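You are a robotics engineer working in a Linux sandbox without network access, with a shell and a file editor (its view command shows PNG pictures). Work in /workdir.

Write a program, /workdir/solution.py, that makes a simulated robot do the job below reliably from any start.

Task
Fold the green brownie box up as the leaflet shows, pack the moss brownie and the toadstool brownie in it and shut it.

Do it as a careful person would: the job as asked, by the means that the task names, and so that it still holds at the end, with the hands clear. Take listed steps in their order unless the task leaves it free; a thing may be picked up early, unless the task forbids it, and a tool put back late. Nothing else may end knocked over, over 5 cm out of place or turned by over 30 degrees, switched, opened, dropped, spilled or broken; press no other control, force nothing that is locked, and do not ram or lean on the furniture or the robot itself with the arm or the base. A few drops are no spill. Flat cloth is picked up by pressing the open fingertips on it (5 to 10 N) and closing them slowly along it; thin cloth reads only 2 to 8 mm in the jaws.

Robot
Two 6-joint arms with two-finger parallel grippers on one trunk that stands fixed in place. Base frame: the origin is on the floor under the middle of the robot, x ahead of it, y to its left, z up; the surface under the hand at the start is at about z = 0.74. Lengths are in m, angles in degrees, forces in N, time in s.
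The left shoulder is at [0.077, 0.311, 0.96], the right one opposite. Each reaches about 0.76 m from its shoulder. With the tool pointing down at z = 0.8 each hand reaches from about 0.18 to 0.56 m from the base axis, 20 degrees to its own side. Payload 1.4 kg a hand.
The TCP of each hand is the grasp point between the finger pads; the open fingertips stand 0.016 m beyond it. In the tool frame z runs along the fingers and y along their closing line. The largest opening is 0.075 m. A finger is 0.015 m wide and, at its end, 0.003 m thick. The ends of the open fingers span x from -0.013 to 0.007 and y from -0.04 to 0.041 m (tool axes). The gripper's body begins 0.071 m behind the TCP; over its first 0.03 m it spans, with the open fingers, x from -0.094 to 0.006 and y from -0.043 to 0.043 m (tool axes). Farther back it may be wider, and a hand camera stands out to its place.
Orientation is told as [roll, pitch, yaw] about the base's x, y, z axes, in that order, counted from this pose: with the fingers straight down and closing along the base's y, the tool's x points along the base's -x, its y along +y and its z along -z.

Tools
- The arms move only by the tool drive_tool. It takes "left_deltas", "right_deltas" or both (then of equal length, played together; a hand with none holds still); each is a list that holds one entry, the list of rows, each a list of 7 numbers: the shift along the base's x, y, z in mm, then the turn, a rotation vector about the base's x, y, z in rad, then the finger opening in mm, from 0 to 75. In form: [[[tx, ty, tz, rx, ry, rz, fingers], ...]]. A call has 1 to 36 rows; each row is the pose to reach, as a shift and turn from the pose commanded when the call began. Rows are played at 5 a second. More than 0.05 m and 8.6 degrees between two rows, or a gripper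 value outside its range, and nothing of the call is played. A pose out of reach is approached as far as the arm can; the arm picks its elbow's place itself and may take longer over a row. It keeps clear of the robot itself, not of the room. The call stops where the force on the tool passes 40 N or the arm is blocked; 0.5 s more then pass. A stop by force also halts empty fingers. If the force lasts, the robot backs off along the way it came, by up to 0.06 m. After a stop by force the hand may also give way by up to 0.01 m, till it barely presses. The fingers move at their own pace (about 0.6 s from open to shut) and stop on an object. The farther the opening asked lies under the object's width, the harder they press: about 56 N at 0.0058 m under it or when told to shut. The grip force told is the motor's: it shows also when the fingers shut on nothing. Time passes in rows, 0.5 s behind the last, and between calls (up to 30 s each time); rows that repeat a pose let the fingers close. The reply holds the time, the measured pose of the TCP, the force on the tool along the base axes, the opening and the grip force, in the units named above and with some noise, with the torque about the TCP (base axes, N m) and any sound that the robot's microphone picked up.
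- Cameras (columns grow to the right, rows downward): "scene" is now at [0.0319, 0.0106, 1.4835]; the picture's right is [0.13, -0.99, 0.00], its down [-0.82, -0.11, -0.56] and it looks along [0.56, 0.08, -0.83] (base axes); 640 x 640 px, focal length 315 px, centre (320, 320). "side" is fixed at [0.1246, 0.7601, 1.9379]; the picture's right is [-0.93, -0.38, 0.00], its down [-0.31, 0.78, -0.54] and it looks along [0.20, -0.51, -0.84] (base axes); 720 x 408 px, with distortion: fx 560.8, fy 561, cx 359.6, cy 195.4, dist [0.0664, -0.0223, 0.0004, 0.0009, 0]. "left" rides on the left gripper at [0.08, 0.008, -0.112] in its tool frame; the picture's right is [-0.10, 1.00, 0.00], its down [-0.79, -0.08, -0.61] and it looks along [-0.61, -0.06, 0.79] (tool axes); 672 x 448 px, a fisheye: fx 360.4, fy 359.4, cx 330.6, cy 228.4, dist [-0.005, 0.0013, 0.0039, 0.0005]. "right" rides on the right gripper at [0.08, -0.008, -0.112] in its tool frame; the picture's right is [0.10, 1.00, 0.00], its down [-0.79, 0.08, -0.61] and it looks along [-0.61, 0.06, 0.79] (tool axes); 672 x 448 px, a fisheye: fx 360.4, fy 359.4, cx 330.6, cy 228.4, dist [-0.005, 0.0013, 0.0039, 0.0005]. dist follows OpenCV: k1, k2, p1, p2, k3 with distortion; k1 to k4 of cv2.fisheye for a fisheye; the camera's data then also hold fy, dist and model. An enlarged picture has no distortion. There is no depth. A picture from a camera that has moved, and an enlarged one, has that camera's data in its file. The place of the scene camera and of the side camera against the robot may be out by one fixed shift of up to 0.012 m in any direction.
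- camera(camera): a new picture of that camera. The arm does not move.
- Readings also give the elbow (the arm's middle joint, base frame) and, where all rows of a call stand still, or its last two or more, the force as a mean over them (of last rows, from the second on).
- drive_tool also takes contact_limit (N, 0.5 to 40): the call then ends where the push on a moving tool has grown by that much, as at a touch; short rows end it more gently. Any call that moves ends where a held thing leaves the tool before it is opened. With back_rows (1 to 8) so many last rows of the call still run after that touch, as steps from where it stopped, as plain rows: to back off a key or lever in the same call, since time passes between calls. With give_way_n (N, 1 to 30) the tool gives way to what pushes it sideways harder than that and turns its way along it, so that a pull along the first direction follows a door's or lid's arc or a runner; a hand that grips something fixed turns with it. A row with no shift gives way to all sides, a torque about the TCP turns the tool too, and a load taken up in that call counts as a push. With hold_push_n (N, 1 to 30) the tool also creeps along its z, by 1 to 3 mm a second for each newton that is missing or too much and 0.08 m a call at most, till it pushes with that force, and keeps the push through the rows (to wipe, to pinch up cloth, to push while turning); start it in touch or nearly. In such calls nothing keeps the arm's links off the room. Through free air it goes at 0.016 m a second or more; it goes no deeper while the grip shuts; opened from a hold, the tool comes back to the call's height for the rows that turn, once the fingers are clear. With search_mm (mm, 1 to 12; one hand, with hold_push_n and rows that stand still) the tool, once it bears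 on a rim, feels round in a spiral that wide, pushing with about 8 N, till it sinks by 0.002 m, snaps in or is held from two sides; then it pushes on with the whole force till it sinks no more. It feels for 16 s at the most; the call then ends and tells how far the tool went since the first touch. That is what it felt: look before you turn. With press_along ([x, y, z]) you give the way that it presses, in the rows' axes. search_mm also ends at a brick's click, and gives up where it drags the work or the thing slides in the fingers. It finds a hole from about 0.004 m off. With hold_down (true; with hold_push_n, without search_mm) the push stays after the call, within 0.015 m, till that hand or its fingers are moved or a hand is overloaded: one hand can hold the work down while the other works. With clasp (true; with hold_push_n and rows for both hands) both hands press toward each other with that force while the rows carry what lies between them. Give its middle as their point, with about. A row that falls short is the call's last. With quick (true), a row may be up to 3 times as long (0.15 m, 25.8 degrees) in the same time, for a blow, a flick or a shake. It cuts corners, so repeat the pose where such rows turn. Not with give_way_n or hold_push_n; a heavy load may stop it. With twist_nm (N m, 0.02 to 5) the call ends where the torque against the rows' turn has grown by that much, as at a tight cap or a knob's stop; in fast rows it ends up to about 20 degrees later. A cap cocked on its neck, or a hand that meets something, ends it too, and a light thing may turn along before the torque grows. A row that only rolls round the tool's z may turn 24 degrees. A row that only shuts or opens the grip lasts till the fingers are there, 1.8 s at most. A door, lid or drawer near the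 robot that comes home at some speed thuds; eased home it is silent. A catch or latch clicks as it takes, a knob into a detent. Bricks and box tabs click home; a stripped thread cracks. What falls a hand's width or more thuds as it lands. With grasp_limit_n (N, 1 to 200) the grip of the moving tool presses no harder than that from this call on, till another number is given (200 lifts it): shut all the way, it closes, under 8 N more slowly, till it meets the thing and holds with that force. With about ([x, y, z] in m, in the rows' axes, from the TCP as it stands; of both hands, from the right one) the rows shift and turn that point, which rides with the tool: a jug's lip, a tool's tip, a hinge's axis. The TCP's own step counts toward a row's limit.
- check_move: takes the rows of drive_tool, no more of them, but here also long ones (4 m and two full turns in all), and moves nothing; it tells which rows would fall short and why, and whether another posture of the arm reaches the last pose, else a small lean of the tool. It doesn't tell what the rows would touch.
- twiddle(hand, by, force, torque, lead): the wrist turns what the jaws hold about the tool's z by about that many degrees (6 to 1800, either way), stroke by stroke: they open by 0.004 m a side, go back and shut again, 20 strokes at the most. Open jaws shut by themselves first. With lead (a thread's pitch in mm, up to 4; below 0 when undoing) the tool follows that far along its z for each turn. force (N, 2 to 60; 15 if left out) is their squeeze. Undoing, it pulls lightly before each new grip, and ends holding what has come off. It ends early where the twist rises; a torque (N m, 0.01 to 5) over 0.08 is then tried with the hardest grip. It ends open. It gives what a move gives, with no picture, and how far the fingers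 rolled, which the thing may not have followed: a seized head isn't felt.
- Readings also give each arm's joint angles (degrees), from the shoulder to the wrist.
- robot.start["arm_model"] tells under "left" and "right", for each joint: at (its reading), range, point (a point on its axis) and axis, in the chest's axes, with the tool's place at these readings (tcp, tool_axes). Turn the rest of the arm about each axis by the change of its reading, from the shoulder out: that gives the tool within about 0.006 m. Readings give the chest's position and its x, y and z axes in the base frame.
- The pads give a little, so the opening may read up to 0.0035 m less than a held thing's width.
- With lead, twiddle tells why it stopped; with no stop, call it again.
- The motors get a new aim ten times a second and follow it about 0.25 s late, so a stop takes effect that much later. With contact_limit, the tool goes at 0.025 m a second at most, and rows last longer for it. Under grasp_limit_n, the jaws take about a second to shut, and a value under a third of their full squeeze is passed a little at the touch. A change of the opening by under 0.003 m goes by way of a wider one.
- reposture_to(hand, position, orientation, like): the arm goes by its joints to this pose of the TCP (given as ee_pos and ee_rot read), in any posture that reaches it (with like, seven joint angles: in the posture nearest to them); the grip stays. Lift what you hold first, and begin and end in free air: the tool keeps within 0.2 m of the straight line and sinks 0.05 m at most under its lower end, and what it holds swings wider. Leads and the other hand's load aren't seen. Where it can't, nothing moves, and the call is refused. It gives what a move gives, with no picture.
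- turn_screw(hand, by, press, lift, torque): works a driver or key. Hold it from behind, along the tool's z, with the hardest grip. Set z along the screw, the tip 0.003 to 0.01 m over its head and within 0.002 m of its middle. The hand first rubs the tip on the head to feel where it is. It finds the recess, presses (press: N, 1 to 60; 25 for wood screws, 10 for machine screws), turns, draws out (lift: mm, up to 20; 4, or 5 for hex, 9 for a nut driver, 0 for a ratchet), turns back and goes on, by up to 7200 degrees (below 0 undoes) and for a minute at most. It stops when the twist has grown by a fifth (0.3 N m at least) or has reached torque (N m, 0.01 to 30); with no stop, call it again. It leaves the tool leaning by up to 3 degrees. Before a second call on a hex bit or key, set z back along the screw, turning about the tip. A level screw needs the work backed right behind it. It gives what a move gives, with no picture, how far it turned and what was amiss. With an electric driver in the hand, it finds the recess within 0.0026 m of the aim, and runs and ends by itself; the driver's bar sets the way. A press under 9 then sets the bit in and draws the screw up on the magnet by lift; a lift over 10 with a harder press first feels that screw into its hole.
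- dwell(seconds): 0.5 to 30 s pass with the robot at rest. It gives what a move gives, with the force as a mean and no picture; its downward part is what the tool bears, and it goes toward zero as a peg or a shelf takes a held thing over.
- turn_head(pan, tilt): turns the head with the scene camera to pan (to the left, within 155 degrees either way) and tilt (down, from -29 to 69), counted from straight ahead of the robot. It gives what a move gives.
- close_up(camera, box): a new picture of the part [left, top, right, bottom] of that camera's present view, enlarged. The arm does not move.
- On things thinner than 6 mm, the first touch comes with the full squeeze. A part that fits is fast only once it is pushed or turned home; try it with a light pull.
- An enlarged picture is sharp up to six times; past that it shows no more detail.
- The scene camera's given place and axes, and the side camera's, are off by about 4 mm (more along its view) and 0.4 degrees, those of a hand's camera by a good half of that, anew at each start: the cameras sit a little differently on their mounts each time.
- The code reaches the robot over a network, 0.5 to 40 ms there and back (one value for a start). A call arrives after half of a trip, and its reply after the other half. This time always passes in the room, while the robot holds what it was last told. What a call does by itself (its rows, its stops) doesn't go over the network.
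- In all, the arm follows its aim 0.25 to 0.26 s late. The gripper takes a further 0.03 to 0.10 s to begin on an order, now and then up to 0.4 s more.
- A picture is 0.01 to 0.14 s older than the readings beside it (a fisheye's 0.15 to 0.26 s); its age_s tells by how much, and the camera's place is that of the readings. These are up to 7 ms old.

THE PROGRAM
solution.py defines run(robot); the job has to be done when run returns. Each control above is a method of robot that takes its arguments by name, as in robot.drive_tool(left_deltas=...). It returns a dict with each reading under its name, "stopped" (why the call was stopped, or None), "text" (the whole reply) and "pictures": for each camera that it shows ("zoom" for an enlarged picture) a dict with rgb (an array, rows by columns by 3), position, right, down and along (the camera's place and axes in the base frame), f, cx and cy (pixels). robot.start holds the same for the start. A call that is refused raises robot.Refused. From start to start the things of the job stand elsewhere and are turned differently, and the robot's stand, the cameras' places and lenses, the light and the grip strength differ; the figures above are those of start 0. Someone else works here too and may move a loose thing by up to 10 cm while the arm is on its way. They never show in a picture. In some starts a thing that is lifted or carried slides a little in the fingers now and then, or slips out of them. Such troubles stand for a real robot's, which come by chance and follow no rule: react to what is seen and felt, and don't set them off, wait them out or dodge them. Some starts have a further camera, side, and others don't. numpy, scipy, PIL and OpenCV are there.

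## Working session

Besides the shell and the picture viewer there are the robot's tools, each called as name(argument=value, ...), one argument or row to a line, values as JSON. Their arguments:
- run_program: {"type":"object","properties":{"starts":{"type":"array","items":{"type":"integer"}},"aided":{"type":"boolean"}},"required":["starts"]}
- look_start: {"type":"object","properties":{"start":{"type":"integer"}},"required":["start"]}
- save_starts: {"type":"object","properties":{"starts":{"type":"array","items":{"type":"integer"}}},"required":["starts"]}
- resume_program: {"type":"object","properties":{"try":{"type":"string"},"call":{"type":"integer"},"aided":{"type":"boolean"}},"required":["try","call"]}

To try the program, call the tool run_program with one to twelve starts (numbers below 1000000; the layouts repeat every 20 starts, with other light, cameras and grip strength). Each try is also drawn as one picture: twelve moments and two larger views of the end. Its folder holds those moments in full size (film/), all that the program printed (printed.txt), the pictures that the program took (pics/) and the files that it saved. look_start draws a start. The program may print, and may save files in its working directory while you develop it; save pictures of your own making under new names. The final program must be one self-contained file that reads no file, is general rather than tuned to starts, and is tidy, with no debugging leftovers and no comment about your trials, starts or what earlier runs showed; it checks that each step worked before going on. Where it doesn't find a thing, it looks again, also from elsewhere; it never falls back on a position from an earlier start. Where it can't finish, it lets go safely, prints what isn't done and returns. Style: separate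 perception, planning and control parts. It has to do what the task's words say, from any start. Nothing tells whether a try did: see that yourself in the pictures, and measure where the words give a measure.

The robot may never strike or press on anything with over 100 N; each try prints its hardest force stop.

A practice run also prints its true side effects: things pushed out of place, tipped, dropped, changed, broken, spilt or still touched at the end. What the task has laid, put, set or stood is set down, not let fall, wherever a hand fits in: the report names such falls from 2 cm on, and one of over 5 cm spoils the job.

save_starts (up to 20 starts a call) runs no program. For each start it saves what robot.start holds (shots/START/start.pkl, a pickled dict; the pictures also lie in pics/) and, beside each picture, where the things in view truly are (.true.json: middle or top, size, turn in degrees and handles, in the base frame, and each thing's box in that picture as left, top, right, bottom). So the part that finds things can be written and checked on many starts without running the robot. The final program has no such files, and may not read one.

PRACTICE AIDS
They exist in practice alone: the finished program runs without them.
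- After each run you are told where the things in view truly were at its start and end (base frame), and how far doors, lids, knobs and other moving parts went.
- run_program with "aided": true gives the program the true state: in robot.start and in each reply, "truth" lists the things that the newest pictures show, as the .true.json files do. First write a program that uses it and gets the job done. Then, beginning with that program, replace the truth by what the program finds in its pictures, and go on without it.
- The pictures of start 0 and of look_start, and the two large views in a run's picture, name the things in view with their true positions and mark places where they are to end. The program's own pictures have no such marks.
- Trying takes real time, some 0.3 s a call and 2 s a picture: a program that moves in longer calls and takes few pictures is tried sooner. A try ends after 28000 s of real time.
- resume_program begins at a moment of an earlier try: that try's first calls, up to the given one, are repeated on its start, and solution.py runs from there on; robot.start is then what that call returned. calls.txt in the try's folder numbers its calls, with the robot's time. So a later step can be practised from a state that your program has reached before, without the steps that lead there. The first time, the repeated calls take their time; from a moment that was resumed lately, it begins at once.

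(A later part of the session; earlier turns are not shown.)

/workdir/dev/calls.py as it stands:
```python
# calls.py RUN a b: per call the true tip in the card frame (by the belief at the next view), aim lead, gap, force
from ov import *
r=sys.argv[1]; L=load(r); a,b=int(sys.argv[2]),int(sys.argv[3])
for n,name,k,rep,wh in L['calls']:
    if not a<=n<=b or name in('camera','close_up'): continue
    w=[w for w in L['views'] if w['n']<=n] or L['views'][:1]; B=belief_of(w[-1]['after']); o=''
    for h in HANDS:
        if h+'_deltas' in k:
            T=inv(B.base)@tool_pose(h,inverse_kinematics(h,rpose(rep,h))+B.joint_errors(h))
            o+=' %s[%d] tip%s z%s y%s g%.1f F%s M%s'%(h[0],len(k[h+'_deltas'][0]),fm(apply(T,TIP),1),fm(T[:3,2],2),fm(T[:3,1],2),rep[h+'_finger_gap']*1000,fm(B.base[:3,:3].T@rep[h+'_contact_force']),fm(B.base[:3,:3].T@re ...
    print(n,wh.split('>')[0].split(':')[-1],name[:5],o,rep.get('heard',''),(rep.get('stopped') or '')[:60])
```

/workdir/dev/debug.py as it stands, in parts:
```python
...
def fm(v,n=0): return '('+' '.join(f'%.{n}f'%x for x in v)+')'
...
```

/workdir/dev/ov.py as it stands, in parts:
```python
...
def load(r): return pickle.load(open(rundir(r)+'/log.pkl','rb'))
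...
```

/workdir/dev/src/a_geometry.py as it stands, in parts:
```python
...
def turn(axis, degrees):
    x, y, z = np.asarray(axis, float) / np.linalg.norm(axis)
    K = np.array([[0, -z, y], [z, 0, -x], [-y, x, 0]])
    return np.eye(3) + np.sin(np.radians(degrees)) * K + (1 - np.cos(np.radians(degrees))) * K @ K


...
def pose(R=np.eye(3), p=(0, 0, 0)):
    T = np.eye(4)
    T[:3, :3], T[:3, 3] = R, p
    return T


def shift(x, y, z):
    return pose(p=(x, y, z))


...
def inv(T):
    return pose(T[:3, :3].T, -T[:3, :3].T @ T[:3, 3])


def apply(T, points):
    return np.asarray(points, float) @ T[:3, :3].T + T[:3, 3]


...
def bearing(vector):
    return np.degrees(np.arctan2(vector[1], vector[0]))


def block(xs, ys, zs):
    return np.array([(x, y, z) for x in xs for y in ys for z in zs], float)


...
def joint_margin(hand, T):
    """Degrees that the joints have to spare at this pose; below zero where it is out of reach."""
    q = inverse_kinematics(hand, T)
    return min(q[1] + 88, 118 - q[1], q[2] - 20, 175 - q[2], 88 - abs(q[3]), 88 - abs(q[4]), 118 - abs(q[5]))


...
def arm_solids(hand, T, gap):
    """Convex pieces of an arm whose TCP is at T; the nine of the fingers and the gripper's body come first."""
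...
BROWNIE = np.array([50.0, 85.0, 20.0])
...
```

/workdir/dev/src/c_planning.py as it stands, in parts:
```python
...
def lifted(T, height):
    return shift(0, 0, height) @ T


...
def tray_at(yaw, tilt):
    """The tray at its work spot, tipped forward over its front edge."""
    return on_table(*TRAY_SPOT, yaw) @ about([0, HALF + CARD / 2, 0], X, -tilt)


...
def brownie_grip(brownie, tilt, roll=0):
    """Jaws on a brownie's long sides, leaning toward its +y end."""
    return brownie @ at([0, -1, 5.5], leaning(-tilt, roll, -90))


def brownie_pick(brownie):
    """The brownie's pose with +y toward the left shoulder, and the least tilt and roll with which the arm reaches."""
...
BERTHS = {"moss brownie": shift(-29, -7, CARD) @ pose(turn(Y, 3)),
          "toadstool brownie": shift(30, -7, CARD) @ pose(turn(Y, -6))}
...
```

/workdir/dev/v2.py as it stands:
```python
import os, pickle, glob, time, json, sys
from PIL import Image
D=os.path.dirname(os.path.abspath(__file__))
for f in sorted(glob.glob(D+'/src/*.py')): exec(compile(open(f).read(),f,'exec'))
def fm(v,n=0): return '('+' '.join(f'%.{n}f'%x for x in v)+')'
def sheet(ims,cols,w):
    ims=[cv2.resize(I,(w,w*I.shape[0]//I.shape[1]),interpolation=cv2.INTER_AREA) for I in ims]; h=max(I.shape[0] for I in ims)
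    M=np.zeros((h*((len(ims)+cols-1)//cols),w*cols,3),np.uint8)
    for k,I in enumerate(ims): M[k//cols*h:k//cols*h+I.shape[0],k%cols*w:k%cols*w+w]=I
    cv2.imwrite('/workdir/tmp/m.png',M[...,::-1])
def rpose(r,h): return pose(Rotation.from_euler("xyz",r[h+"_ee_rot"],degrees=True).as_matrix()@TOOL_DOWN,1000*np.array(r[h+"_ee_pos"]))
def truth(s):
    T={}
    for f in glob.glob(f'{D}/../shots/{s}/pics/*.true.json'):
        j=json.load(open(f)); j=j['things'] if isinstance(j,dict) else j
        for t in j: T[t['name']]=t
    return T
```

```bash
cd /workdir/dev; python3 - <<'E'
from ov import *
for r in sorted(glob.glob('../runs/05[23]_*')):
    L=load(os.path.basename(r)); w=[w for w in L['views'] if 'tuck' in w['where'] and w['truth'][0] is not None and len(w['truth'][2])==2]
    if not w: continue
    w=w[0]; B=w['truth'][0]; o=os.path.basename(r)
    for n,t in w['truth'][2].items():
        T=inv(B)@pose(turn(Z,t['yaw']),np.array(t['centre'])*1000); c=apply(T,block((-.5,.5),(-.5,.5),(0,))*BROWNIE)
        o+='  %s x[%.0f %.0f] y[%.0f %.0f] t%d'%(n[:4],c[:,0].min(),c[:,0].max(),c[:,1].min(),c[:,1].max(),t['tilt'])
    print(o)
E
grep -n -B12 -A22 -m1 '!!' ../runs/053_start118/log.txt | cut -c1-230
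```

```text
052_start0  moss x[-60 -6] y[-54 33] t0  toad x[2 53] y[-56 29] t0
052_start1  moss x[-53 -3] y[-53 32] t0  toad x[6 56] y[-51 34] t0
052_start12  moss x[-56 -6] y[-54 31] t0  toad x[2 54] y[-50 35] t0
052_start16  moss x[-53 -1] y[-54 32] t0  toad x[8 58] y[-58 28] t0
052_start6  moss x[-57 -4] y[-54 33] t0  toad x[1 53] y[-52 33] t0
053_start103  moss x[-59 -5] y[-56 31] t0  toad x[3 53] y[-59 26] t0
053_start105  moss x[-59 -8] y[-53 33] t0  toad x[-0 51] y[-53 33] t0
053_start109  moss x[-58 -3] y[-54 34] t0  toad x[3 53] y[-54 31] t0
053_start110  moss x[-54 -4] y[-54 32] t0  toad x[5 57] y[-55 31] t0
053_start111  moss x[-57 -4] y[-54 32] t0  toad x[2 52] y[-56 29] t0
053_start114  moss x[-58 -3] y[-57 30] t0  toad x[6 56] y[-52 33] t0
053_start115  moss x[-54 -2] y[-51 35] t0  toad x[6 56] y[-56 28] t0
053_start117  moss x[-52 -2] y[-57 29] t0  toad x[6 56] y[-54 31] t0
053_start119  moss x[-53 -3] y[-42 43] t0  toad x[7 57] y[-55 31] t0
89-165 274s look fold_ear:1397>approach:1231 l g0 F(-2 3 24)
90-167 275s  #167 R ok 278*0.94 (383 -222)-5 mv1 err(-1 -1 -0)-0.3 t0/0 
91-169 279s   jaws right 44.2->4.8 (0,30)
92-173 297s   jaws right 2.3->24.2 (24,None)
93-174 298s look fold_ear:1411 l g0 F(-1 2 24)
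94-176 299s  #176 R ok 189*0.97 (381 -223)-5 mv2 err(-3 -2 -0)-0.1 t0/0 fs=91~1/92 ffe=90~1/90
95-176 299s   rivals [21] 16 
96-176 299s =>  ns=91 nfe=90 nbe=-43 fs=91 ffe=90 fbe=-43
97-176 299s == fold the far back ear in
98-177 304s look fold_ear:1397>approach:1231 l g0 F(-2 2 22)
99-179 305s  #179 R ok 275*0.94 (382 -225)-5 mv2 err(-2 -4 -0)-0.1 t0/0 
100-181 309s   jaws right 44.2->2.3 (0,30)
101:185 327s !! <run_path>.Stumble: right hand out of reach, approached as far as the arm can: row 1 (row 1: the arm can't take that pose from this posture; short by 0.0 m and 3.0 degrees) ['fold_ear:1406', 'jaws:1830', 'jaws:1084
102-187 330s   jaws right 24.2->39.1 (39,None)
103-190 334s   jaws left 0.0->23.7 (25,None)
104-193 342s look recover:1293 
105-197 343s  #195 S ok 550*0.89 (373 -161)-2 mv64 err(-1 -2 -1)-0.1 t0/0 fs=90~1 fbe=-43~10
106-197 343s  #196 L NO 0*0.00 (373 -161)-2 mv0 err(-1 -2 -1)-0.1 t0/0 fbe=-43~10
107-197 343s  #197 R ok 436*0.93 (372 -162)-2 mv1 err(-2 -3 -1)-0.2 t0/0 fbe=-43~10
108-197 343s   rivals [82] 39 80 
109-197 343s =>  ns=91 nfe=90 nbe=-44 fs=90 ffe=90 fbe=-43
110-197 343s == fold the far back ear in
111-198 349s look fold_ear:1386>drag_blank:1313>pin:1246>approach:1231 
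112-200 350s  #200 R ok 98*0.83 (371 -162)-2 mv0 err(-3 -3 -0)-0.1 t0/0 fbe=-43~10/89
113-205 358s look fold_ear:1386>drag_blank:1320 
114-208 359s  #207 S ok 514*0.87 (374 -210)-4 mv15 err(-2 -2 -1)-0.4 t0/0 fbe=-43~9/89
115-208 359s  #208 R ok 116*0.78 (374 -210)-4 mv0 err(-2 -2 -0)-0.5 t0/0 fbe=-43~9/89
116-209 363s look fold_ear:1388>approach:1231 
117-211 364s  #211 R ok 342*0.92 (374 -210)-4 mv1 err(-2 -2 -0)-0.5 t0/0 fbe=-43~9/89
118-212 369s look fold_ear:1389>pin:1246>approach:1231 l g0 F(-6 16 31)
119-214 370s  #214 L NO 376*0.66 (374 -210)-4 mv0 err(-2 -2 -0)-0.5 t0/0 fbe=-43~9/89
120-215 370s  #215 S ok 476*0.94 (374 -210)-4 mv0 err(-2 -2 -0)-0.5 t0/0 fbe=-43~9/89
121-215 370s  #214 L NO 376*0.66 (374 -210)-4 mv0 err(-2 -2 -0)-0.5 t0/0 fbe=-43~9/89
122-216 374s   stopped stopped in row 5 (left hand): the force on the tool passed its limit at 40 N (the readings are from after the stop); the commanded pose is now the mea
123-216 374s !! <run_path>.Stumble: stopped in row 5 (left hand): the force on the tool passed its limit at 40 N (the readings are from after the stop); the commanded pose is now the measured one ['fold_ear:1389', 'pin:1247', 'rea
```

```bash
cd /workdir/dev; grep -n -B7 -A16 -m1 '!!' ../runs/053_start117/log.txt | cut -c1-250
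```

```text
85-167 275s  #167 R ok 364*0.96 (379 -220)-5 mv3 err(-19 -2 -0)-0.4 t1/0 ns=91~1/90
86-167 275s   rivals [37] 29 
87-167 275s =>  ns=91 nfe=89 nbe=-44 fs=95 ffe=-42 fbe=-42
88-167 275s == fold the far front ear in
89-168 280s look fold_ear:1397>approach:1231 l g0 F(-4 5 24)
90-170 281s  #170 R ok 283*0.91 (379 -221)-6 mv1 err(-19 -3 -0)-0.7 t1/0 
91-172 285s   jaws right 44.2->3.2 (0,30)
92:173 286s !! <run_path>.Stumble: right hand out of reach, approached as far as the arm can: row 1 (row 1: joint 6 at its end (1 is at the shoulder); short by 0.016 m and 1.0 degrees) ['fold_ear:1401', 'move:1224', 'move:1042']
93-175 289s   jaws right 2.4->25.4 (25,None)
94-178 293s   jaws left 0.0->23.8 (25,None)
95-181 304s look recover:1293 
96-185 305s  #183 S ok 540*0.97 (378 -173)-2 mv48 err(-17 -5 -1)-1.4 t0/0 fs=91~1 ffe=-17~2
97-185 305s  #184 L NO 0*0.00 (378 -173)-2 mv0 err(-17 -5 -1)-1.4 t0/0 
98-185 305s  #185 R ok 484*0.93 (377 -174)-2 mv2 err(-18 -6 -1)-1.4 t0/0 
99-185 305s   rivals [98] 91 100 
100-185 305s =>  ns=90 nfe=90 nbe=-44 fs=91 ffe=-16 fbe=-42
101-185 305s == fold the far front ear in
102-186 310s look fold_ear:1386>drag_blank:1313>pin:1246>approach:1231 
103-188 311s  #188 R ok 101*0.99 (377 -174)-2 mv0 err(-18 -6 -1)-1.4 t0/0 fbe=-42~1/-38
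104-193 320s look fold_ear:1386>drag_blank:1320 
105-196 321s  #195 S ok 473*0.97 (374 -223)-4 mv8 err(-18 -5 -1)-0.8 t0/0 fbe=-42~0/-38
106-196 321s  #196 R ok 168*0.96 (374 -223)-4 mv0 err(-18 -5 -0)-0.9 t0/0 fbe=-42~0/-38
107-197 324s look fold_ear:1388>approach:1231 
108-199 325s  #199 R ok 313*0.98 (374 -223)-4 mv0 err(-18 -5 -0)-0.8 t0/0 fbe=-42~0/-38
```

```bash
cd /workdir/dev; python3 - <<'E'
from ov import *
seen=set()
for r in sorted(glob.glob('../runs/05[0-3]_*')):
    try: L=load(os.path.basename(r))
    except Exception: continue
    for i,(n,name,k,rep,wh) in enumerate(L['calls']):
        ex={a:b for a,b in rep.items() if (a=='stopped' and b) or 'reach' in a}
        if ex:
            key=re.sub(r'[\d.]+','#',str(ex))[:400]
            if key in seen: continue
            seen.add(key); print(os.path.basename(r),n,[a for a in k if 'deltas' in a],ex); print()
print(rep.keys())
E
```

```text
050_start1 695 ['left_deltas'] {'left hand out of reach, approached as far as the arm can': "row 19 (row 19: the arm would meet the robot's body; short by 0.004 m and 0.0 degrees)"}

050_start13 331 ['right_deltas'] {'right hand out of reach, approached as far as the arm can': 'row 5 (row 5: the arm would meet the other arm; short by 0.026 m and 3.0 degrees)'}

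050_start13 345 ['left_deltas'] {'left hand out of reach, approached as far as the arm can': 'row 21 (row 21: the arm would meet the other arm; short by 0.028 m and 4.0 degrees)'}

051_start13 305 ['left_deltas'] {'stopped': 'stopped in row 3 (left hand): the held thing left the tool; the commanded pose is now the measured one'}

051_start16 86 ['right_deltas'] {'stopped': 'stopped in row 1 (right hand): the force on the tool passed its limit at 40 N (the readings are from after the stop); the commanded pose is now the measured one'}

051_start16 455 ['right_deltas'] {'right hand out of reach, approached as far as the arm can': "row 4 (row 4: the arm can't take that pose from this posture; short by 0.012 m and 4.0 degrees)"}

051_start16 477 ['right_deltas'] {'right hand out of reach, approached as far as the arm can': 'row 12 (row 12: joint 4, 6 at its end (1 is at the shoulder); short by 0.009 m and 7.0 degrees)'}

051_start3 289 ['left_deltas'] {'left hand out of reach, approached as far as the arm can': "row 1 (row 1: the arm can't take that pose from this posture; short by 0.0 m and 3.0 degrees)"}

051_start6 447 ['right_deltas'] {'right hand out of reach, approached as far as the arm can': "row 17 (row 17: the arm would meet the robot's body; short by 0.004 m and 9.0 degrees)"}

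051_start6 450 ['right_deltas'] {'right hand out of reach, approached as far as the arm can': 'row 3 (row 3: joint 4 at its end (1 is at the shoulder); short by 0.013 m and 6.0 degrees)'}

052_start0 251 ['left_deltas', 'right_deltas'] {'stopped': 'stopped in row 28 (right hand): the held thing left the tool; the commanded pose is now the measured one'}

052_start4 427 ['left_deltas'] {'stopped': 'stopped in row 7 (left hand): the held thing left the tool; the commanded pose is now the measured one', 'left hand out of reach, approached as far as the arm can': "row 6 (row 6: the arm can't take that pose from this posture; short by 0.025 m and 6.0 degrees)"}

052_start9 287 ['left_deltas'] {'stopped': 'stopped in row 28 (left hand): the force on the tool passed its limit at 40 N (the readings are from after the stop); the commanded pose is now the measured one'}

dict_keys(['stopped', '5.33 times; it has an f, cx and cy of its own'])
```

```bash
cd /workdir/dev; python3 calls.py 053_start118 180 193 | cut -c1-220; python3 calls.py 053_start117 171 175 | cut -c1-220
```

```text
180 1398 drive  r[3] tip(98.2 -98.0 43.2) z(0.04 0.00 -1.00) y(-0.98 -0.21 -0.03) g44.2 F(-1 1 3) M(0.05 0.12 -0.10)  
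181 1399 drive  r[3] tip(87.8 -106.6 44.5) z(-0.01 -0.03 -1.00) y(-0.98 -0.21 0.01) g2.3 F(-1 1 7) M(-0.04 0.15 0.07)  
182 1401 drive  r[25] tip(48.7 -32.1 48.0) z(-0.08 0.02 -1.00) y(0.88 0.47 -0.06) g2.3 F(5 -2 2) M(0.28 0.03 0.05)  
183 1403 dwell   
184 1404 drive  r[10] tip(26.6 -67.0 47.4) z(-0.03 0.00 -1.00) y(0.01 1.00 0.00) g2.1 F(8 0 4) M(0.05 -0.04 -0.06)  
185 1406 drive  r[2] tip(25.6 -67.3 47.6) z(-0.04 0.00 -1.00) y(0.00 1.00 0.00) g24.2 F(0 -0 1) M(-0.02 -0.00 0.03)  
186 1284 drive  r[5] tip(25.6 -67.3 47.6) z(-0.04 0.00 -1.00) y(0.00 1.00 0.00) g24.2 F(0 -1 -0) M(0.05 0.02 -0.01)  
187 1284 drive  r[3] tip(25.5 -67.5 47.6) z(-0.04 0.00 -1.00) y(0.01 1.00 0.00) g39.1 F(-1 -1 -0) M(0.01 0.01 0.01)  
188 1284 drive  r[3] tip(32.7 -66.9 100.6) z(-0.04 0.00 -1.00) y(0.01 1.00 0.00) g39.1 F(-0 -1 -2) M(0.02 -0.09 -0.02)  
189 1284 drive  l[5] tip(13.8 186.7 -3.2) z(0.08 -0.65 -0.76) y(-0.07 0.75 -0.66) g0.0 F(-1 2 22) M(-0.10 -0.04 -0.01)  
190 1284 drive  l[3] tip(15.5 178.5 5.3) z(0.08 -0.67 -0.73) y(-0.06 0.73 -0.68) g23.7 F(-2 1 23) M(0.03 0.05 0.03)  
191 1284 drive  l[3] tip(0.8 226.4 6.4) z(0.10 -0.62 -0.78) y(-0.06 0.78 -0.62) g24.2 F(6 -6 7) M(-0.23 -0.01 0.07)  
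192 1284 drive  r[10] tip(-87.7 -236.5 174.0) z(0.00 -0.01 -1.00) y(-0.08 1.00 -0.01) g75.0 F(5 -1 2) M(0.09 0.07 -0.11)  
193 1284 drive  l[20] tip(-220.1 692.8 96.3) z(-0.08 0.28 -0.96) y(-0.13 0.95 0.29) g75.0 F(5 2 -1) M(-0.18 -0.03 0.07)  
171 1398 drive  r[3] tip(97.6 98.1 45.4) z(0.09 0.00 -1.00) y(1.00 -0.00 0.09) g44.2 F(-0 1 2) M(0.08 0.11 -0.10)  
172 1399 drive  r[3] tip(81.2 105.6 46.2) z(0.03 0.04 -1.00) y(1.00 0.00 0.03) g3.2 F(-2 2 7) M(0.02 0.26 -0.28)  
173 1401 drive  r[25] tip(74.0 108.8 47.7) z(0.05 0.04 -1.00) y(1.00 -0.01 0.05) g2.4 F(6 2 3) M(0.24 0.31 -0.11)  
174 1284 drive  r[5] tip(74.0 108.8 47.8) z(0.05 0.04 -1.00) y(1.00 -0.01 0.05) g2.4 F(7 1 3) M(0.26 0.29 -0.12)  
175 1284 drive  r[3] tip(81.8 104.0 45.5) z(0.09 0.00 -1.00) y(1.00 -0.00 0.09) g25.4 F(3 1 -0) M(0.00 0.06 -0.00)  
```

```bash
cd /workdir/dev; python3 - <<'E'
from ov import *
for r in sorted(glob.glob('../runs/05[0-3]_*')):
    try: L=load(os.path.basename(r))
    except Exception: continue
    for i,(n,name,k,rep,wh) in enumerate(L['calls']):
        ex={a:b for a,b in rep.items() if 'reach' in a and ('posture' in b or 'at its end' in b)}
        if ex:
            h=list(ex)[0].split()[0]; prev=[c for c in L['calls'][:i] if 'left_ee_pos' in c[3]][-1]
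            print(os.path.basename(r),n,wh.split('>')[0],h,list(ex.values())[0][:120]); row=int(re.search(r'row (\d+)',str(ex)).group(1)); D_=k[h+'_deltas'][0]
            print('    before',prev[3][h+'_joint angles'],'after',rep[h+'_joint angles'],'dt %.1f'%(rep['clock']-prev[3]['clock']),len(D_),'rows',fm(D_[row-1],2))
E
grep -n -A22 'def inverse_kinematics' src/a_geometry.py; grep -n -B1 -A12 'def joint_margin' src/a_geometry.py; grep -n 'LIMITS\|RANGE' src/a_geometry.py | head -3
```

```text
051_start16 455 recover:1225 right row 4 (row 4: the arm can't take that pose from this posture; short by 0.012 m and 4.0 degrees)
    before [103.9, -71.9, 0.0, 132.1, 81.7, 121.4, -43.5] after [98.5, -68.8, 0.0, 128.6, 85.5, 116.8, -64.4] dt 1.6 36 rows (-3.95 21.26 27.40 -0.14 -0.19 0.29 75.00)
051_start16 477 fold_wing:1511 right row 12 (row 12: joint 4, 6 at its end (1 is at the shoulder); short by 0.009 m and 7.0 degrees)
    before [93.8, -69.0, 0.0, 128.3, 85.1, 114.3, -69.2] after [103.3, -68.3, 0.0, 129.4, 86.5, 100.7, -104.1] dt 3.3 36 rows (-58.11 24.64 -30.35 -0.31 -0.18 0.90 50.00)
051_start3 289 recover:1225 left row 1 (row 1: the arm can't take that pose from this posture; short by 0.0 m and 3.0 degrees)
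    before [46.4, 50.9, 0.0, 73.5, 38.5, 103.3, 42.0] after [46.3, 50.8, 0.0, 73.5, 38.4, 103.3, 42.0] dt 1.3 3 rows (0.00 0.00 0.00 0.00 0.00 0.00 39.00)
051_start3 337 recover:1225 left row 1 (row 1: the arm can't take that pose from this posture; short by 0.0 m and 3.0 degrees)
    before [48.4, 47.6, 0.0, 81.0, 35.1, 102.9, 46.5] after [48.4, 47.5, 0.0, 81.0, 35.0, 102.8, 46.5] dt 1.4 3 rows (0.00 0.00 0.00 0.00 0.00 0.00 38.80)
051_start6 450 recover:1225 right row 3 (row 3: joint 4 at its end (1 is at the shoulder); short by 0.013 m and 6.0 degrees)
    before [89.0, -46.1, 0.0, 134.6, 83.7, 122.3, -18.1] after [89.7, -54.7, 0.0, 129.6, 86.8, 119.5, -16.5] dt 1.2 6 rows (-17.86 -8.76 34.39 0.32 0.11 -0.00 64.80)
052_start1 573 tuck_lid:1633 right row 10 (row 10: joint 4 at its end (1 is at the shoulder); short by 0.008 m and 3.0 degrees)
    before [-31.7, 6.7, 0.0, 107.9, 65.9, 87.8, -30.2] after [-28.5, 52.1, 0.0, 54.4, 86.5, 51.7, -34.1] dt 2.6 16 rows (183.85 39.19 -44.19 0.75 -0.15 0.03 30.00)
052_start4 427 pack:1577 left row 6 (row 6: the arm can't take that pose from this posture; short by 0.025 m and 6.0 degrees)
    before [48.9, 59.9, 0.0, 45.0, 55.6, 84.3, -46.9] after [56.7, 72.2, 0.0, 17.7, 65.1, 81.3, -59.0] dt 3.5 8 rows (-52.73 -108.16 21.55 -0.09 -0.12 -0.47 0.00)
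053_start111 376 pack:1632 left row 18 (row 18: the arm can't take that pose from this posture; short by 0.012 m and 3.0 degrees)
    before [21.1, 51.3, 0.0, 78.7, 31.1, 96.5, 16.2] after [46.8, 71.1, 0.0, 16.4, 73.4, 82.3, -41.9] dt 4.1 20 rows (-76.14 -246.01 108.96 0.08 -0.07 -1.58 0.00)
053_start117 173 fold_ear:1401 right row 1 (row 1: joint 6 at its end (1 is at the shoulder); short by 0.016 m and 1.0 degrees)
    before [17.6, 41.4, 0.0, 89.2, 43.1, 87.9, 116.3] after [18.5, 38.9, 0.0, 93.2, 40.0, 88.3, 117.7] dt 0.7 25 rows (-24.26 25.33 16.47 0.02 -0.04 0.00 0.00)
053_start118 185 fold_ear:1406 right row 1 (row 1: the arm can't take that pose from this posture; short by 0.0 m and 3.0 degrees)
    before [-0.4, 37.2, 0.0, 96.8, 47.6, 88.2, 6.2] after [-0.5, 37.3, 0.0, 96.7, 47.8, 88.0, 5.9] dt 1.4 2 rows (0.00 0.00 0.00 0.00 0.00 0.00 24.00)
109:def inverse_kinematics(hand, T):
110-    across, along = T[:3, 0], T[:3, 2]
111-    wrist = apply(T, WRIST_IN_TOOL) - SHOULDER[hand]
112-    yaw = np.arctan2(wrist[1], wrist[0])
113-    out, side = np.array([np.cos(yaw), np.sin(yaw), 0]), np.array([-np.sin(yaw), np.cos(yaw), 0])
114-    pitch = np.arctan2(-along @ out, -along[2])
115-    r, z = wrist @ out - 20 + WRIST_LINK * np.sin(pitch), wrist[2] + WRIST_LINK * np.cos(pitch)
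116-    span = np.hypot(r, z)
117-    cosine = (UPPER_ARM ** 2 + span ** 2 - FOREARM ** 2) / (2 * UPPER_ARM * span)
118-    lift = np.arctan2(r, z) - np.arccos(np.clip(cosine, -1, 1))
119-    fore = np.arctan2(UPPER_ARM * np.cos(lift) - z, r - UPPER_ARM * np.sin(lift)) + FOREARM_BEND
120-    rest = np.sin(pitch) * Z - np.cos(pitch) * out
121-    roll = np.arctan2(np.cross(rest, across) @ -along, rest @ across)
122-    return np.degrees([yaw, lift, fore - lift + np.pi / 2, pitch - fore + np.pi / 2,
123-                       np.arcsin(np.clip(along @ side, -1, 1)), roll])
124-
125-
126-def arm_chain(hand, q):
127-    """The TCP's pose, a point on each joint's axis, and these axes."""
128-    yaw, lift, elbow, bend = np.radians(q[:4])
129-    out, side = np.array([np.cos(yaw), np.sin(yaw), 0]), np.array([-np.sin(yaw), np.cos(yaw), 0])
130-    fore = lift + elbow - np.pi / 2
131-    pitch = fore + bend - np.pi / 2
147-
148:def joint_margin(hand, T):
149-    """Degrees that the joints have to spare at this pose; below zero where it is out of reach."""
150-    q = inverse_kinematics(hand, T)
151-    return min(q[1] + 88, 118 - q[1], q[2] - 20, 175 - q[2], 88 - abs(q[3]), 88 - abs(q[4]), 118 - abs(q[5]))
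152-
153-
154-def joint_torques(hand, q, force, point):
155-    _, pivots, axes = arm_chain(hand, q)
156-    return np.cross(axes, point - pivots) @ force / 1000
157-
158-
159-def leaned_within_reach(hand, T):
160-    """T, leaned about the fingertips as far as the wrist and the elbow need."""
```

```bash
cd /workdir/dev; sed -n 95,108p src/a_geometry.py; sed -n 157,215p src/a_geometry.py; grep -n -A14 'def body_gap' off.py; cat dry.py | head -80
```

```text
# ================================================== model of the arms =================================================

HANDS = ("left", "right")
OTHER = {"left": "right", "right": "left"}
TOOL_DOWN = np.diag([-1.0, 1.0, -1.0])
TIP = np.array([0.0, 0.0, 16.0])
SHOULDER = {"left": np.array([60.0, 300.0, 960.0]), "right": np.array([60.0, -300.0, 960.0])}
UPPER_ARM, FOREARM, FOREARM_BEND, WRIST_LINK = 264.0, 252.2, np.arctan2(60, 245), 74.0
WRIST_IN_TOOL = np.array([-44.0, 0.0, -166.3])
FINGER = [(16, -6, 3), (-6, -24, 8), (-28, -50, 14), (-55, -94, 20), (-71, -94, 20)]  # z, back edge's x, thickness
FINGER_END = np.array([(-20.6, 0.2, -4), (-2.9, 0.2, 16), (5, 1.2, 16), (5, 3.3, 16), (5.8, 6.4, -4)])  # as its camera sees it
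PLATFORM_EDGE, PLATFORM_LEVELS = 168.0, (800.0, 893.0)  # the slab that the arms stand on




def leaned_within_reach(hand, T):
    """T, leaned about the fingertips as far as the wrist and the elbow need."""
    for _ in range(30):
        q = inverse_kinematics(hand, T)
        if q[3] < 83 and q[2] > 26:
            break
        T = about(apply(T, TIP), [*unit(q[0] - 90), 0], 2) @ T
    return T


def arm_solids(hand, T, gap):
    """Convex pieces of an arm whose TCP is at T; the nine of the fingers and the gripper's body come first."""
    pieces = [np.vstack([block((6, back), (s * gap / 2, s * (gap / 2 + thick)), (z,))
                         for z, back, thick in FINGER[k:k + 2]]) for k in range(4) for s in (1, -1)]
    pieces += [block((-94, -44, 6), (-48, 0, 48), (-101, -71)), rod((-44, 0, -101), (-44, 0, -200), 38),
               block((-14, 112), (-22, 22), (-140, -105))]
    joints = arm_chain(hand, inverse_kinematics(hand, T))[1]
    return [apply(T, piece) for piece in pieces] + [rod(joints[k], joints[k + 1], 45) for k in (1, 2, 3)]


# ============================================ model of the card and brownies ==========================================

TABLE, CARD, BOARD = 740.0, 3.0, 8.0
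BROWNIE = np.array([50.0, 85.0, 20.0])
HALF, WALL = 71.5, 63.2


def mirrored(half):
    return half + [(-x, y) for x, y in reversed(half)]


def cut_pattern():
    """Panel name -> (parent, direction from its crease outward, the crease's offset, outline), lying flat."""
    front, back = (0, 1), (0, -1)
    panels = {"base": (None, None, None, mirrored([(HALF, -HALF), (HALF, HALF)])),
              "front wall": ("base", front, HALF, mirrored([(73, HALF), (73, 134.7)])),
              "wall top": ("front wall", front, 134.7, mirrored([(69, 134.7), (69, 141.3)])),
              "inner wall": ("wall top", front, 141.3,
                             mirrored([(69, 141.3), (66, 202), (56, 202), (54, 205), (24, 205), (22, 202)])),
              "back wall": ("base", back, HALF, mirrored([(HALF, -134.7), (HALF, -HALF)])),
              "lid": ("back wall", back, 134.7, mirrored([(67.5, -266.5), (67.5, -134.7)])),
              "flap": ("lid", back, 266.5, mirrored([(50, -320), (62, -266.5)]))}
    side = [(HALF, -68.3), (134.6, -68.3), (134.6, 68.3), (HALF, 68.3)]
    ear = [(74.5, 68.3), (132.5, 68.3), (132.5, 108), (122.5, 128), (74.5, 128)]
    wing = [(67, -259), (121.5, -237.5), (121.5, -200.5), (110, -178), (100, -162), (88.5, -150), (77.5, -142.5),
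            (67, -140)]
    for name, s in (("near", -1), ("far", 1)):
        panels[name + " side"] = ("base", (s, 0), HALF, [(s * x, y) for x, y in side][::s])
        panels[name + " wing"] = ("lid", (s, 0), 67.0, [(s * x, y) for x, y in wing][::s])
        for end, t in (("front", 1), ("back", -1)):
            panels[f"{name} {end} ear"] = (name + " side", (0, t), 68.3, [(s * x, t * y) for x, y in ear][::s * t])
    return panels


PANELS = cut_pattern()
CREASES = list(PANELS)[1:]

71:def body_gap(h,T,g=20):
72-    P=hand_cloud(T,g)[::5]; d=np.maximum(P[:,0]-168,P[:,2]-893).min()
73-    _,p,_=arm_chain(h,inverse_kinematics(h,T))
74-    return min(d,capdist(P,[(p[0]-[0,0,70],p[0],50),(p[1],p[2],45)]))
75-TRAY={n:90 for n in CREASES if not any(w in n for w in('back wall','lid','flap','wing'))}
76-def arm_box(h,T,B,ang):
77-    ps=panel_poses(B,ang); P=np.vstack([apply(ps[n],[(x,y,0) for x,y in PANELS[n][3]]) for n in PANELS]); return capdist(P,arm_caps(h,T))
78-def report(tag,h,Ts,B,ang,gap=36,other=None,skip=0,ignore=()):
79-    g={}
80-    for T in Ts:
81-        for k,v in box_gaps(T,gap,B,ang,skip=skip,lim=25).items():
82-            if k not in ignore: g[k]=min(g.get(k,99),v)
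83-    print(tag,'n%d m%.0f b%.0f arm%.0f'%(len(Ts),min(margin(h,T) for T in Ts),min(body_gap(h,T) for T in Ts),min(arm_box(h,T,B,ang) for T in Ts)),g,'' if other is None else 'h%.0f'%min(hands_gap(*((other,9,T,gap) if h=='right' else (T,gap,other,9))) for T in Ts[::2]))
84-for f in ('lab.py','lid.py'): exec(open(f'{D}/{f}').read())
# kinematic dry run: perfect arm, belief follows expectations; reports margins, hand gaps, platform and card clearance per stage
import off
from v2 import *
class Fake:
    class Refused(Exception): pass
    def __init__(s,st):
        r=pickle.load(open(f'{D}/../shots/{st}/start.pkl','rb')); s.T={h:rpose(r,h) for h in HANDS}; s.g={h:75 for h in HANDS}; s.t=0; s.start=s.rep(); s.rows=[]; s.shut=2
    def rep(s):
        r={'stopped':None}
        for h in HANDS:
            r[h+'_ee_pos']=s.T[h][:3,3]/1000; r[h+'_ee_rot']=Rotation.from_matrix(s.T[h][:3,:3]@TOOL_DOWN).as_euler('xyz',degrees=True); r[h+'_finger_gap']=s.g[h]/1000; r[h+'_contact_force']=[0,0,-1]; r[h+'_moment']=[0,0,0]
        return r
    def dwell(s,seconds): s.t+=seconds; return s.rep()
    def drive_tool(s,**k):
        A=dict(s.T); ds={h:k[h+'_deltas'][0] for h in HANDS if h+'_deltas' in k}
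        for i in range(len(next(iter(ds.values())))):
            for h,d in ds.items():
                s.T[h]=pose(Rotation.from_rotvec(d[i][3:6]).as_matrix()@A[h][:3,:3],A[h][:3,3]+d[i][:3]); s.g[h]=d[i][6] or WID.get(stage[0][:4],2)*(h=='left' or stage[0][:4] not in WID)+2*(h=='right' and stage[0][:4] in WID)
            f=sys._getframe(); ls=[]
            while f:
                if f.f_code.co_filename.endswith('e_job.py'): ls.append(f.f_lineno)
                f=f.f_back
            s.rows.append((dict(s.T),dict(s.g),list(ds),ls[-1],job.belief.base,job.belief.angles)); s.t+=.2
        s.t+=.5; return {**s.rep(),'heard':'click'*(k.get('grasp_limit_n')==8)}
WID={'clic':9,'wing':9,'flap':9,'pack':45}; stage=['']
Arms.STIFFNESS=Arms.STIFFNESS*1e4; Arms.DEAD_BAND=Arms.DEAD_BAND*0
st=int(sys.argv[1]); T=truth(st); robot=Fake(st); job=Job(robot); t=T['green brownie box']; placed=set()
def brown(n):
    if n in placed: return job.belief.base@pose(p=BERTHS[n][:3,3])
    return pose(turn(Z,T[n]['yaw']),np.array(T[n]['centre'])*1000-[0,0,10])
job.eyes.find_card=lambda:job.belief.put(on_table(*np.array(t['centre'][:2])*1000,t['yaw']-180),1,1)
job.eyes.look=lambda *c,**k:robot.dwell(1.5); job.eyes.find_brownie=brown; job.eyes.view=lambda c:None; job.eyes.measure_brownie=lambda v,n,near,r:near
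c0=job.carry; job.carry=lambda n,b:(c0(n,b),placed.add(n))
only=sys.argv[2].split(',') if len(sys.argv)>2 else ['']
for name,done,step,cr in job.stages():
    stage[0]='wing' if 'wing' in name else 'flap' if 'flap' in name else name; robot.rows=[]
    for i in range(2):
        if not done(): step()
    if any(o in name for o in only):
        R=robot.rows[::2]; w=lambda f:'%.0f@%d'%min((f(r),r[3]) for r in R)
        def cg(r,ign):
            if r[4] is None: return 99
            return min([99]+[v for h in r[2] for k,v in off.box_gaps(r[0][h],r[1][h],r[4],r[5],skip=40).items() if k in ign])
        print(f'{name:28s} t{robot.t:4.0f} done={done()} joint',w(lambda r:min(joint_margin(h,r[0][h]) for h in r[2])),'hands',w(lambda r:off.hands_gap(r[0]['left'],r[1]['left'],r[0]['right'],r[1]['right'])),'body',w(lambda r:min(off.body_gap(h,r[0][h]) for h in r[2])),'card',w(lambda r:cg(r,PANELS)),'table',w(lambda r:cg(r,['table'])))
    if name.startswith(only[-1]) and only[-1]: break
```

```bash
cd /workdir/dev; grep -h -B4 -m2 '!!' ../runs/053_start102/log.txt ../runs/053_start107/log.txt | cut -c1-260;  grep -h -B3 -m2 'body' ../runs/053_start114/log.txt | cut -c1-260; python3 - <<'E'
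from ov import *
import off
for r in sorted(glob.glob('../runs/05[0-3]_*')):
    try: L=load(os.path.basename(r))
    except Exception: continue
    for i,(n,name,k,rep,wh) in enumerate(L['calls']):
        ex={a:b for a,b in rep.items() if 'reach' in a and 'body' in b}
        if ex:
            h=list(ex)[0].split()[0]; T=rpose(rep,h); S=arm_solids(h,T,rep[h+'_finger_gap']*1000)
            g=[np.linalg.norm(np.maximum(s[:,::2]-[168,893],0),axis=1).min() for s in S[:11]]; j=int(np.argmin(g)); p=S[j][np.argmin(S[j][:,0])]
            print(os.path.basename(r),n,h,list(ex.values())[0].split('short')[1],'tcp',fm(T[:3,3]),'gap %.0f solid %d'%(min(g),j),fm(p))
E
```

```text
330 590s look pack:1629 
332 591s  #332 S ok 498*0.96 (404 -105)-3 mv0 err(4 5 1)+0.7 t0/0 
336 593s  #336 moss brownie (259 209 748)87 true (259 208 748)87 t0
339 597s  #339 moss brownie None true (259 208 748)87 t0
339 597s !! <run_path>.Stumble: the moss brownie isn't under the hand ['pack:1632', 'carry:1653']
--
352 612s look pack:1629 
354 613s  #354 S ok 499*0.96 (403 -106)-3 mv0 err(3 4 0)+0.8 t0/0 
358 615s  #358 moss brownie (259 208 748)87 true (259 208 748)87 t0
361 619s  #361 moss brownie (262 211 748)86 true (259 208 748)87 t0
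365 623s !! <run_path>.Stumble: left hand out of reach, approached as far as the arm can: row 1 (row 1: the arm would meet the robot's body; short by 0.009 m and 0.0 degrees) ['pack:1632', 'carry:1659', 'move:1042']
--
9 9s look loosen_side:1325>drag_blank:1313>pin:1246>approach:1231 
11 10s  #11 R NO 0*0.00 (272 -30)-12 mv0 err(-0 3 1)+0.5 t0/0 
12 10s  #12 S ok 130*0.71 (272 -30)-12 mv0 err(-0 3 1)+0.5 t0/0 
12 10s  #11 R NO 0*0.00 (272 -30)-12 mv0 err(-0 3 1)+0.5 t0/0 
16 15s !! <run_path>.Stumble: right hand out of reach, approached as far as the arm can: row 3 (row 3: the arm would meet the robot's body; short by 0.005 m and 0.0 degrees) ['loosen_side:1325', 'drag_blank:1313', 'pin:1248']
--
29 33s look loosen_side:1325>drag_blank:1313>pin:1246>approach:1231 
31 34s  #31 R NO 0*0.00 (272 -34)-13 mv0 err(0 -1 -0)+0.5 t0/0 ns=-0~5/0
32 34s  #32 S ok 132*0.71 (272 -34)-13 mv0 err(0 -1 -0)+0.5 t0/0 ns=-0~5/0
32 34s  #31 R NO 0*0.00 (272 -34)-13 mv0 err(0 -1 -0)+0.5 t0/0 ns=-0~5/0
36 39s !! <run_path>.Stumble: right hand out of reach, approached as far as the arm can: row 3 (row 3: the arm would meet the robot's body; short by 0.004 m and 1.0 degrees) ['loosen_side:1325', 'drag_blank:1313', 'pin:1248']
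331 587s  #331 S ok 502*0.96 (403 -103)-2 mv0 err(-2 4 1)+0.2 t0/0 
335 589s  #335 toadstool brownie (301 237 748)101 true (307 237 748)100 t0
338 593s  #338 toadstool brownie (289 241 748)101 true (307 237 748)100 t0
341 596s !! <run_path>.Stumble: left hand out of reach, approached as far as the arm can: row 2 (row 2: the arm would meet the robot's body; short by 0.005 m and 0.0 degrees) ['pack:1632', 'carry:1659', 'move:1042']
--
356 612s  #356 S ok 502*0.96 (403 -103)-2 mv0 err(-2 4 0)+0.3 t0/0 
360 614s  #360 toadstool brownie (301 237 748)101 true (307 237 748)100 t0
363 618s  #363 toadstool brownie (290 240 748)101 true (307 237 748)100 t0
367 622s !! <run_path>.Stumble: left hand out of reach, approached as far as the arm can: row 2 (row 2: the arm would meet the robot's body; short by 0.005 m and 0.0 degrees) ['pack:1632', 'carry:1659', 'move:1042']
050_start1 695 left  by 0.004 m and 0.0 degrees) tcp (224 -63 843) gap 0 solid 10 (77 35 880)
050_start1 706 left  by 0.009 m and 1.0 degrees) tcp (233 -66 848) gap 0 solid 10 (82 28 878)
050_start1 717 left  by 0.014 m and 1.0 degrees) tcp (228 -71 850) gap 0 solid 10 (77 23 879)
051_start6 447 right  by 0.004 m and 9.0 degrees) tcp (161 -241 999) gap 77 solid 0 (125 -226 985)
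051_start6 466 right  by 0.004 m and 9.0 degrees) tcp (160 -245 1004) gap 82 solid 0 (123 -231 990)
053_start102 365 left  by 0.009 m and 0.0 degrees) tcp (260 205 789) gap 0 solid 10 (109 196 887)
053_start102 389 left  by 0.007 m and 0.0 degrees) tcp (257 206 790) gap 0 solid 10 (106 195 888)
053_start102 419 left  by 0.006 m and 0.0 degrees) tcp (254 208 790) gap 0 solid 10 (103 197 889)
053_start102 445 left  by 0.01 m and 0.0 degrees) tcp (262 206 787) gap 0 solid 10 (112 203 888)
053_start102 469 left  by 0.008 m and 3.0 degrees) tcp (258 206 790) gap 0 solid 10 (106 197 888)
053_start102 501 left  by 0.007 m and 0.0 degrees) tcp (259 204 790) gap 0 solid 10 (107 196 888)
053_start102 524 left  by 0.004 m and 1.0 degrees) tcp (255 207 790) gap 0 solid 10 (106 193 891)
053_start107 16 right  by 0.005 m and 0.0 degrees) tcp (200 -91 761) gap 0 solid 10 (87 -87 868)
053_start107 36 right  by 0.004 m and 1.0 degrees) tcp (204 -92 760) gap 0 solid 10 (90 -93 900)
053_start107 56 right  by 0.004 m and 0.0 degrees) tcp (202 -93 761) gap 0 solid 10 (90 -92 868)
053_start107 76 right  by 0.005 m and 1.0 degrees) tcp (205 -93 761) gap 0 solid 10 (92 -91 867)
053_start107 95 right  by 0.007 m and 0.0 degrees) tcp (203 -94 760) gap 0 solid 10 (90 -93 867)
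053_start107 114 right  by 0.003 m and 0.0 degrees) tcp (203 -94 761) gap 0 solid 10 (90 -93 867)
053_start107 152 right  by 0.006 m and 0.0 degrees) tcp (202 -96 761) gap 0 solid 10 (90 -94 868)
053_start114 341 left  by 0.005 m and 0.0 degrees) tcp (297 236 787) gap 0 solid 10 (142 231 879)
053_start114 367 left  by 0.005 m and 0.0 degrees) tcp (299 233 782) gap 0 solid 10 (145 228 877)
053_start114 393 left  by 0.01 m and 3.0 degrees) tcp (300 235 783) gap 0 solid 10 (145 231 876)
```

```bash
cd /workdir/dev; python3 - <<'E'
from v2 import *
for n in BERTHS:
  for d in ((0,0),(15,-15)):
    B=shift(*d,0)@tray_at(-3,0)
    print(n[:4],d,' '.join('t%d:%s'%(t,'/'.join('%.0f'%joint_margin('left',lifted(B@brownie_grip(BERTHS[n],t),z)) for z in (0,90,110))) for t in (0,6,12,18,24,30,36)))
for st in range(20):
    T=truth(st); o='%d'%st
    for n in BERTHS:
        b=pose(turn(Z,T[n]['yaw']),np.array(T[n]['centre'])*1000-[0,0,10]); b,t0,r0=brownie_pick(b)
        ok=[t for t in range(-20,48,2) if all(joint_margin('left',G)>8 and (apply(G,[80,0,-112])[0]>222 or apply(G,[80,0,-112])[2]>886) for G in [lifted(brownie_grip(b,t,r0),z) for z in (0,40)])]
        o+='   %s %s y%.0f now(%d,%d) ok %s'%(n[:4],fm(b[:2,3]),bearing(b[:3,1]),t0,r0,ok and (min(ok),max(ok)))
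    print(o)
E
```

```text
moss (0, 0) t0:-6/-6/-6 t6:-6/-6/-6 t12:20/-6/-6 t18:35/23/17 t24:47/34/30 t30:56/44/40 t36:61/54/50
moss (15, -15) t0:-6/-6/-6 t6:-6/-6/-6 t12:-6/-6/-6 t18:19/-6/-6 t24:35/23/17 t30:46/37/34 t36:55/48/45
toad (0, 0) t0:-6/-6/-6 t6:-6/-6/-6 t12:3/-6/-6 t18:27/10/-6 t24:39/29/25 t30:49/41/38 t36:57/50/48
toad (15, -15) t0:-6/-6/-6 t6:-6/-6/-6 t12:-6/-6/-6 t18:-4/-6/-6 t24:25/8/-6 t30:38/28/23 t36:47/40/37
0   moss (554 136) y157 now(18,0) ok (10, 46)   toad (664 89) y157 now(36,0) ok (36, 46)
1   moss (402 192) y157 now(18,0) ok (-20, 46)   toad (513 146) y157 now(18,0) ok (0, 46)
2   moss (259 208) y177 now(18,0) ok (-20, -4)   toad (379 202) y177 now(18,0) ok (-20, 46)
3   moss (385 184) y-169 now(18,0) ok (-20, 46)   toad (502 208) y-169 now(18,0) ok (-6, 46)
4   moss (345 155) y161 now(18,0) ok (-20, 28)   toad (459 117) y161 now(18,0) ok (-6, 46)
5   moss (467 325) y-167 now(18,0) ok (-12, 46)   toad (350 298) y-167 now(18,0) ok (-20, 28)
6   moss (554 151) y150 now(18,0) ok (10, 46)   toad (658 92) y150 now(36,0) ok (36, 46)
7   moss (417 313) y-162 now(18,0) ok (-20, 46)   toad (303 275) y-162 now(18,0) ok (-20, 2)
8   moss (344 172) y165 now(18,0) ok (-20, 24)   toad (460 142) y165 now(18,0) ok (-8, 46)
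9   moss (369 96) y169 now(18,0) ok (-20, 46)   toad (487 73) y169 now(18,0) ok (2, 46)
10   moss (508 193) y-179 now(18,0) ok (-2, 46)   toad (388 190) y-179 now(18,0) ok (-20, 46)
11   moss (406 136) y179 now(18,0) ok (-18, 46)   toad (526 133) y179 now(18,0) ok (4, 46)
12   moss (465 263) y163 now(18,0) ok (-12, 46)   toad (350 298) y163 now(18,0) ok (-20, 30)
13   moss (452 139) y-178 now(18,0) ok (-10, 46)   toad (572 142) y-178 now(18,0) ok (14, 46)
14   moss (425 257) y-170 now(18,0) ok (-20, 46)   toad (307 237) y-170 now(18,0) ok (-20, 2)
15   moss (519 138) y171 now(18,0) ok (2, 46)   toad (401 156) y171 now(18,0) ok (-18, 46)
16   moss (576 132) y-175 now(18,0) ok (16, 46)   toad (457 122) y-175 now(18,0) ok (-10, 46)
17   moss (553 45) y83 now(32,0) ok (34, 46)   toad (568 164) y83 now(18,0) ok (14, 46)
18   moss (597 188) y174 now(18,0) ok (16, 46)   toad (478 199) y174 now(18,0) ok (-8, 46)
19   moss (554 114) y-163 now(18,0) ok (12, 46)   toad (440 79) y-163 now(18,0) ok (-12, 46)
```

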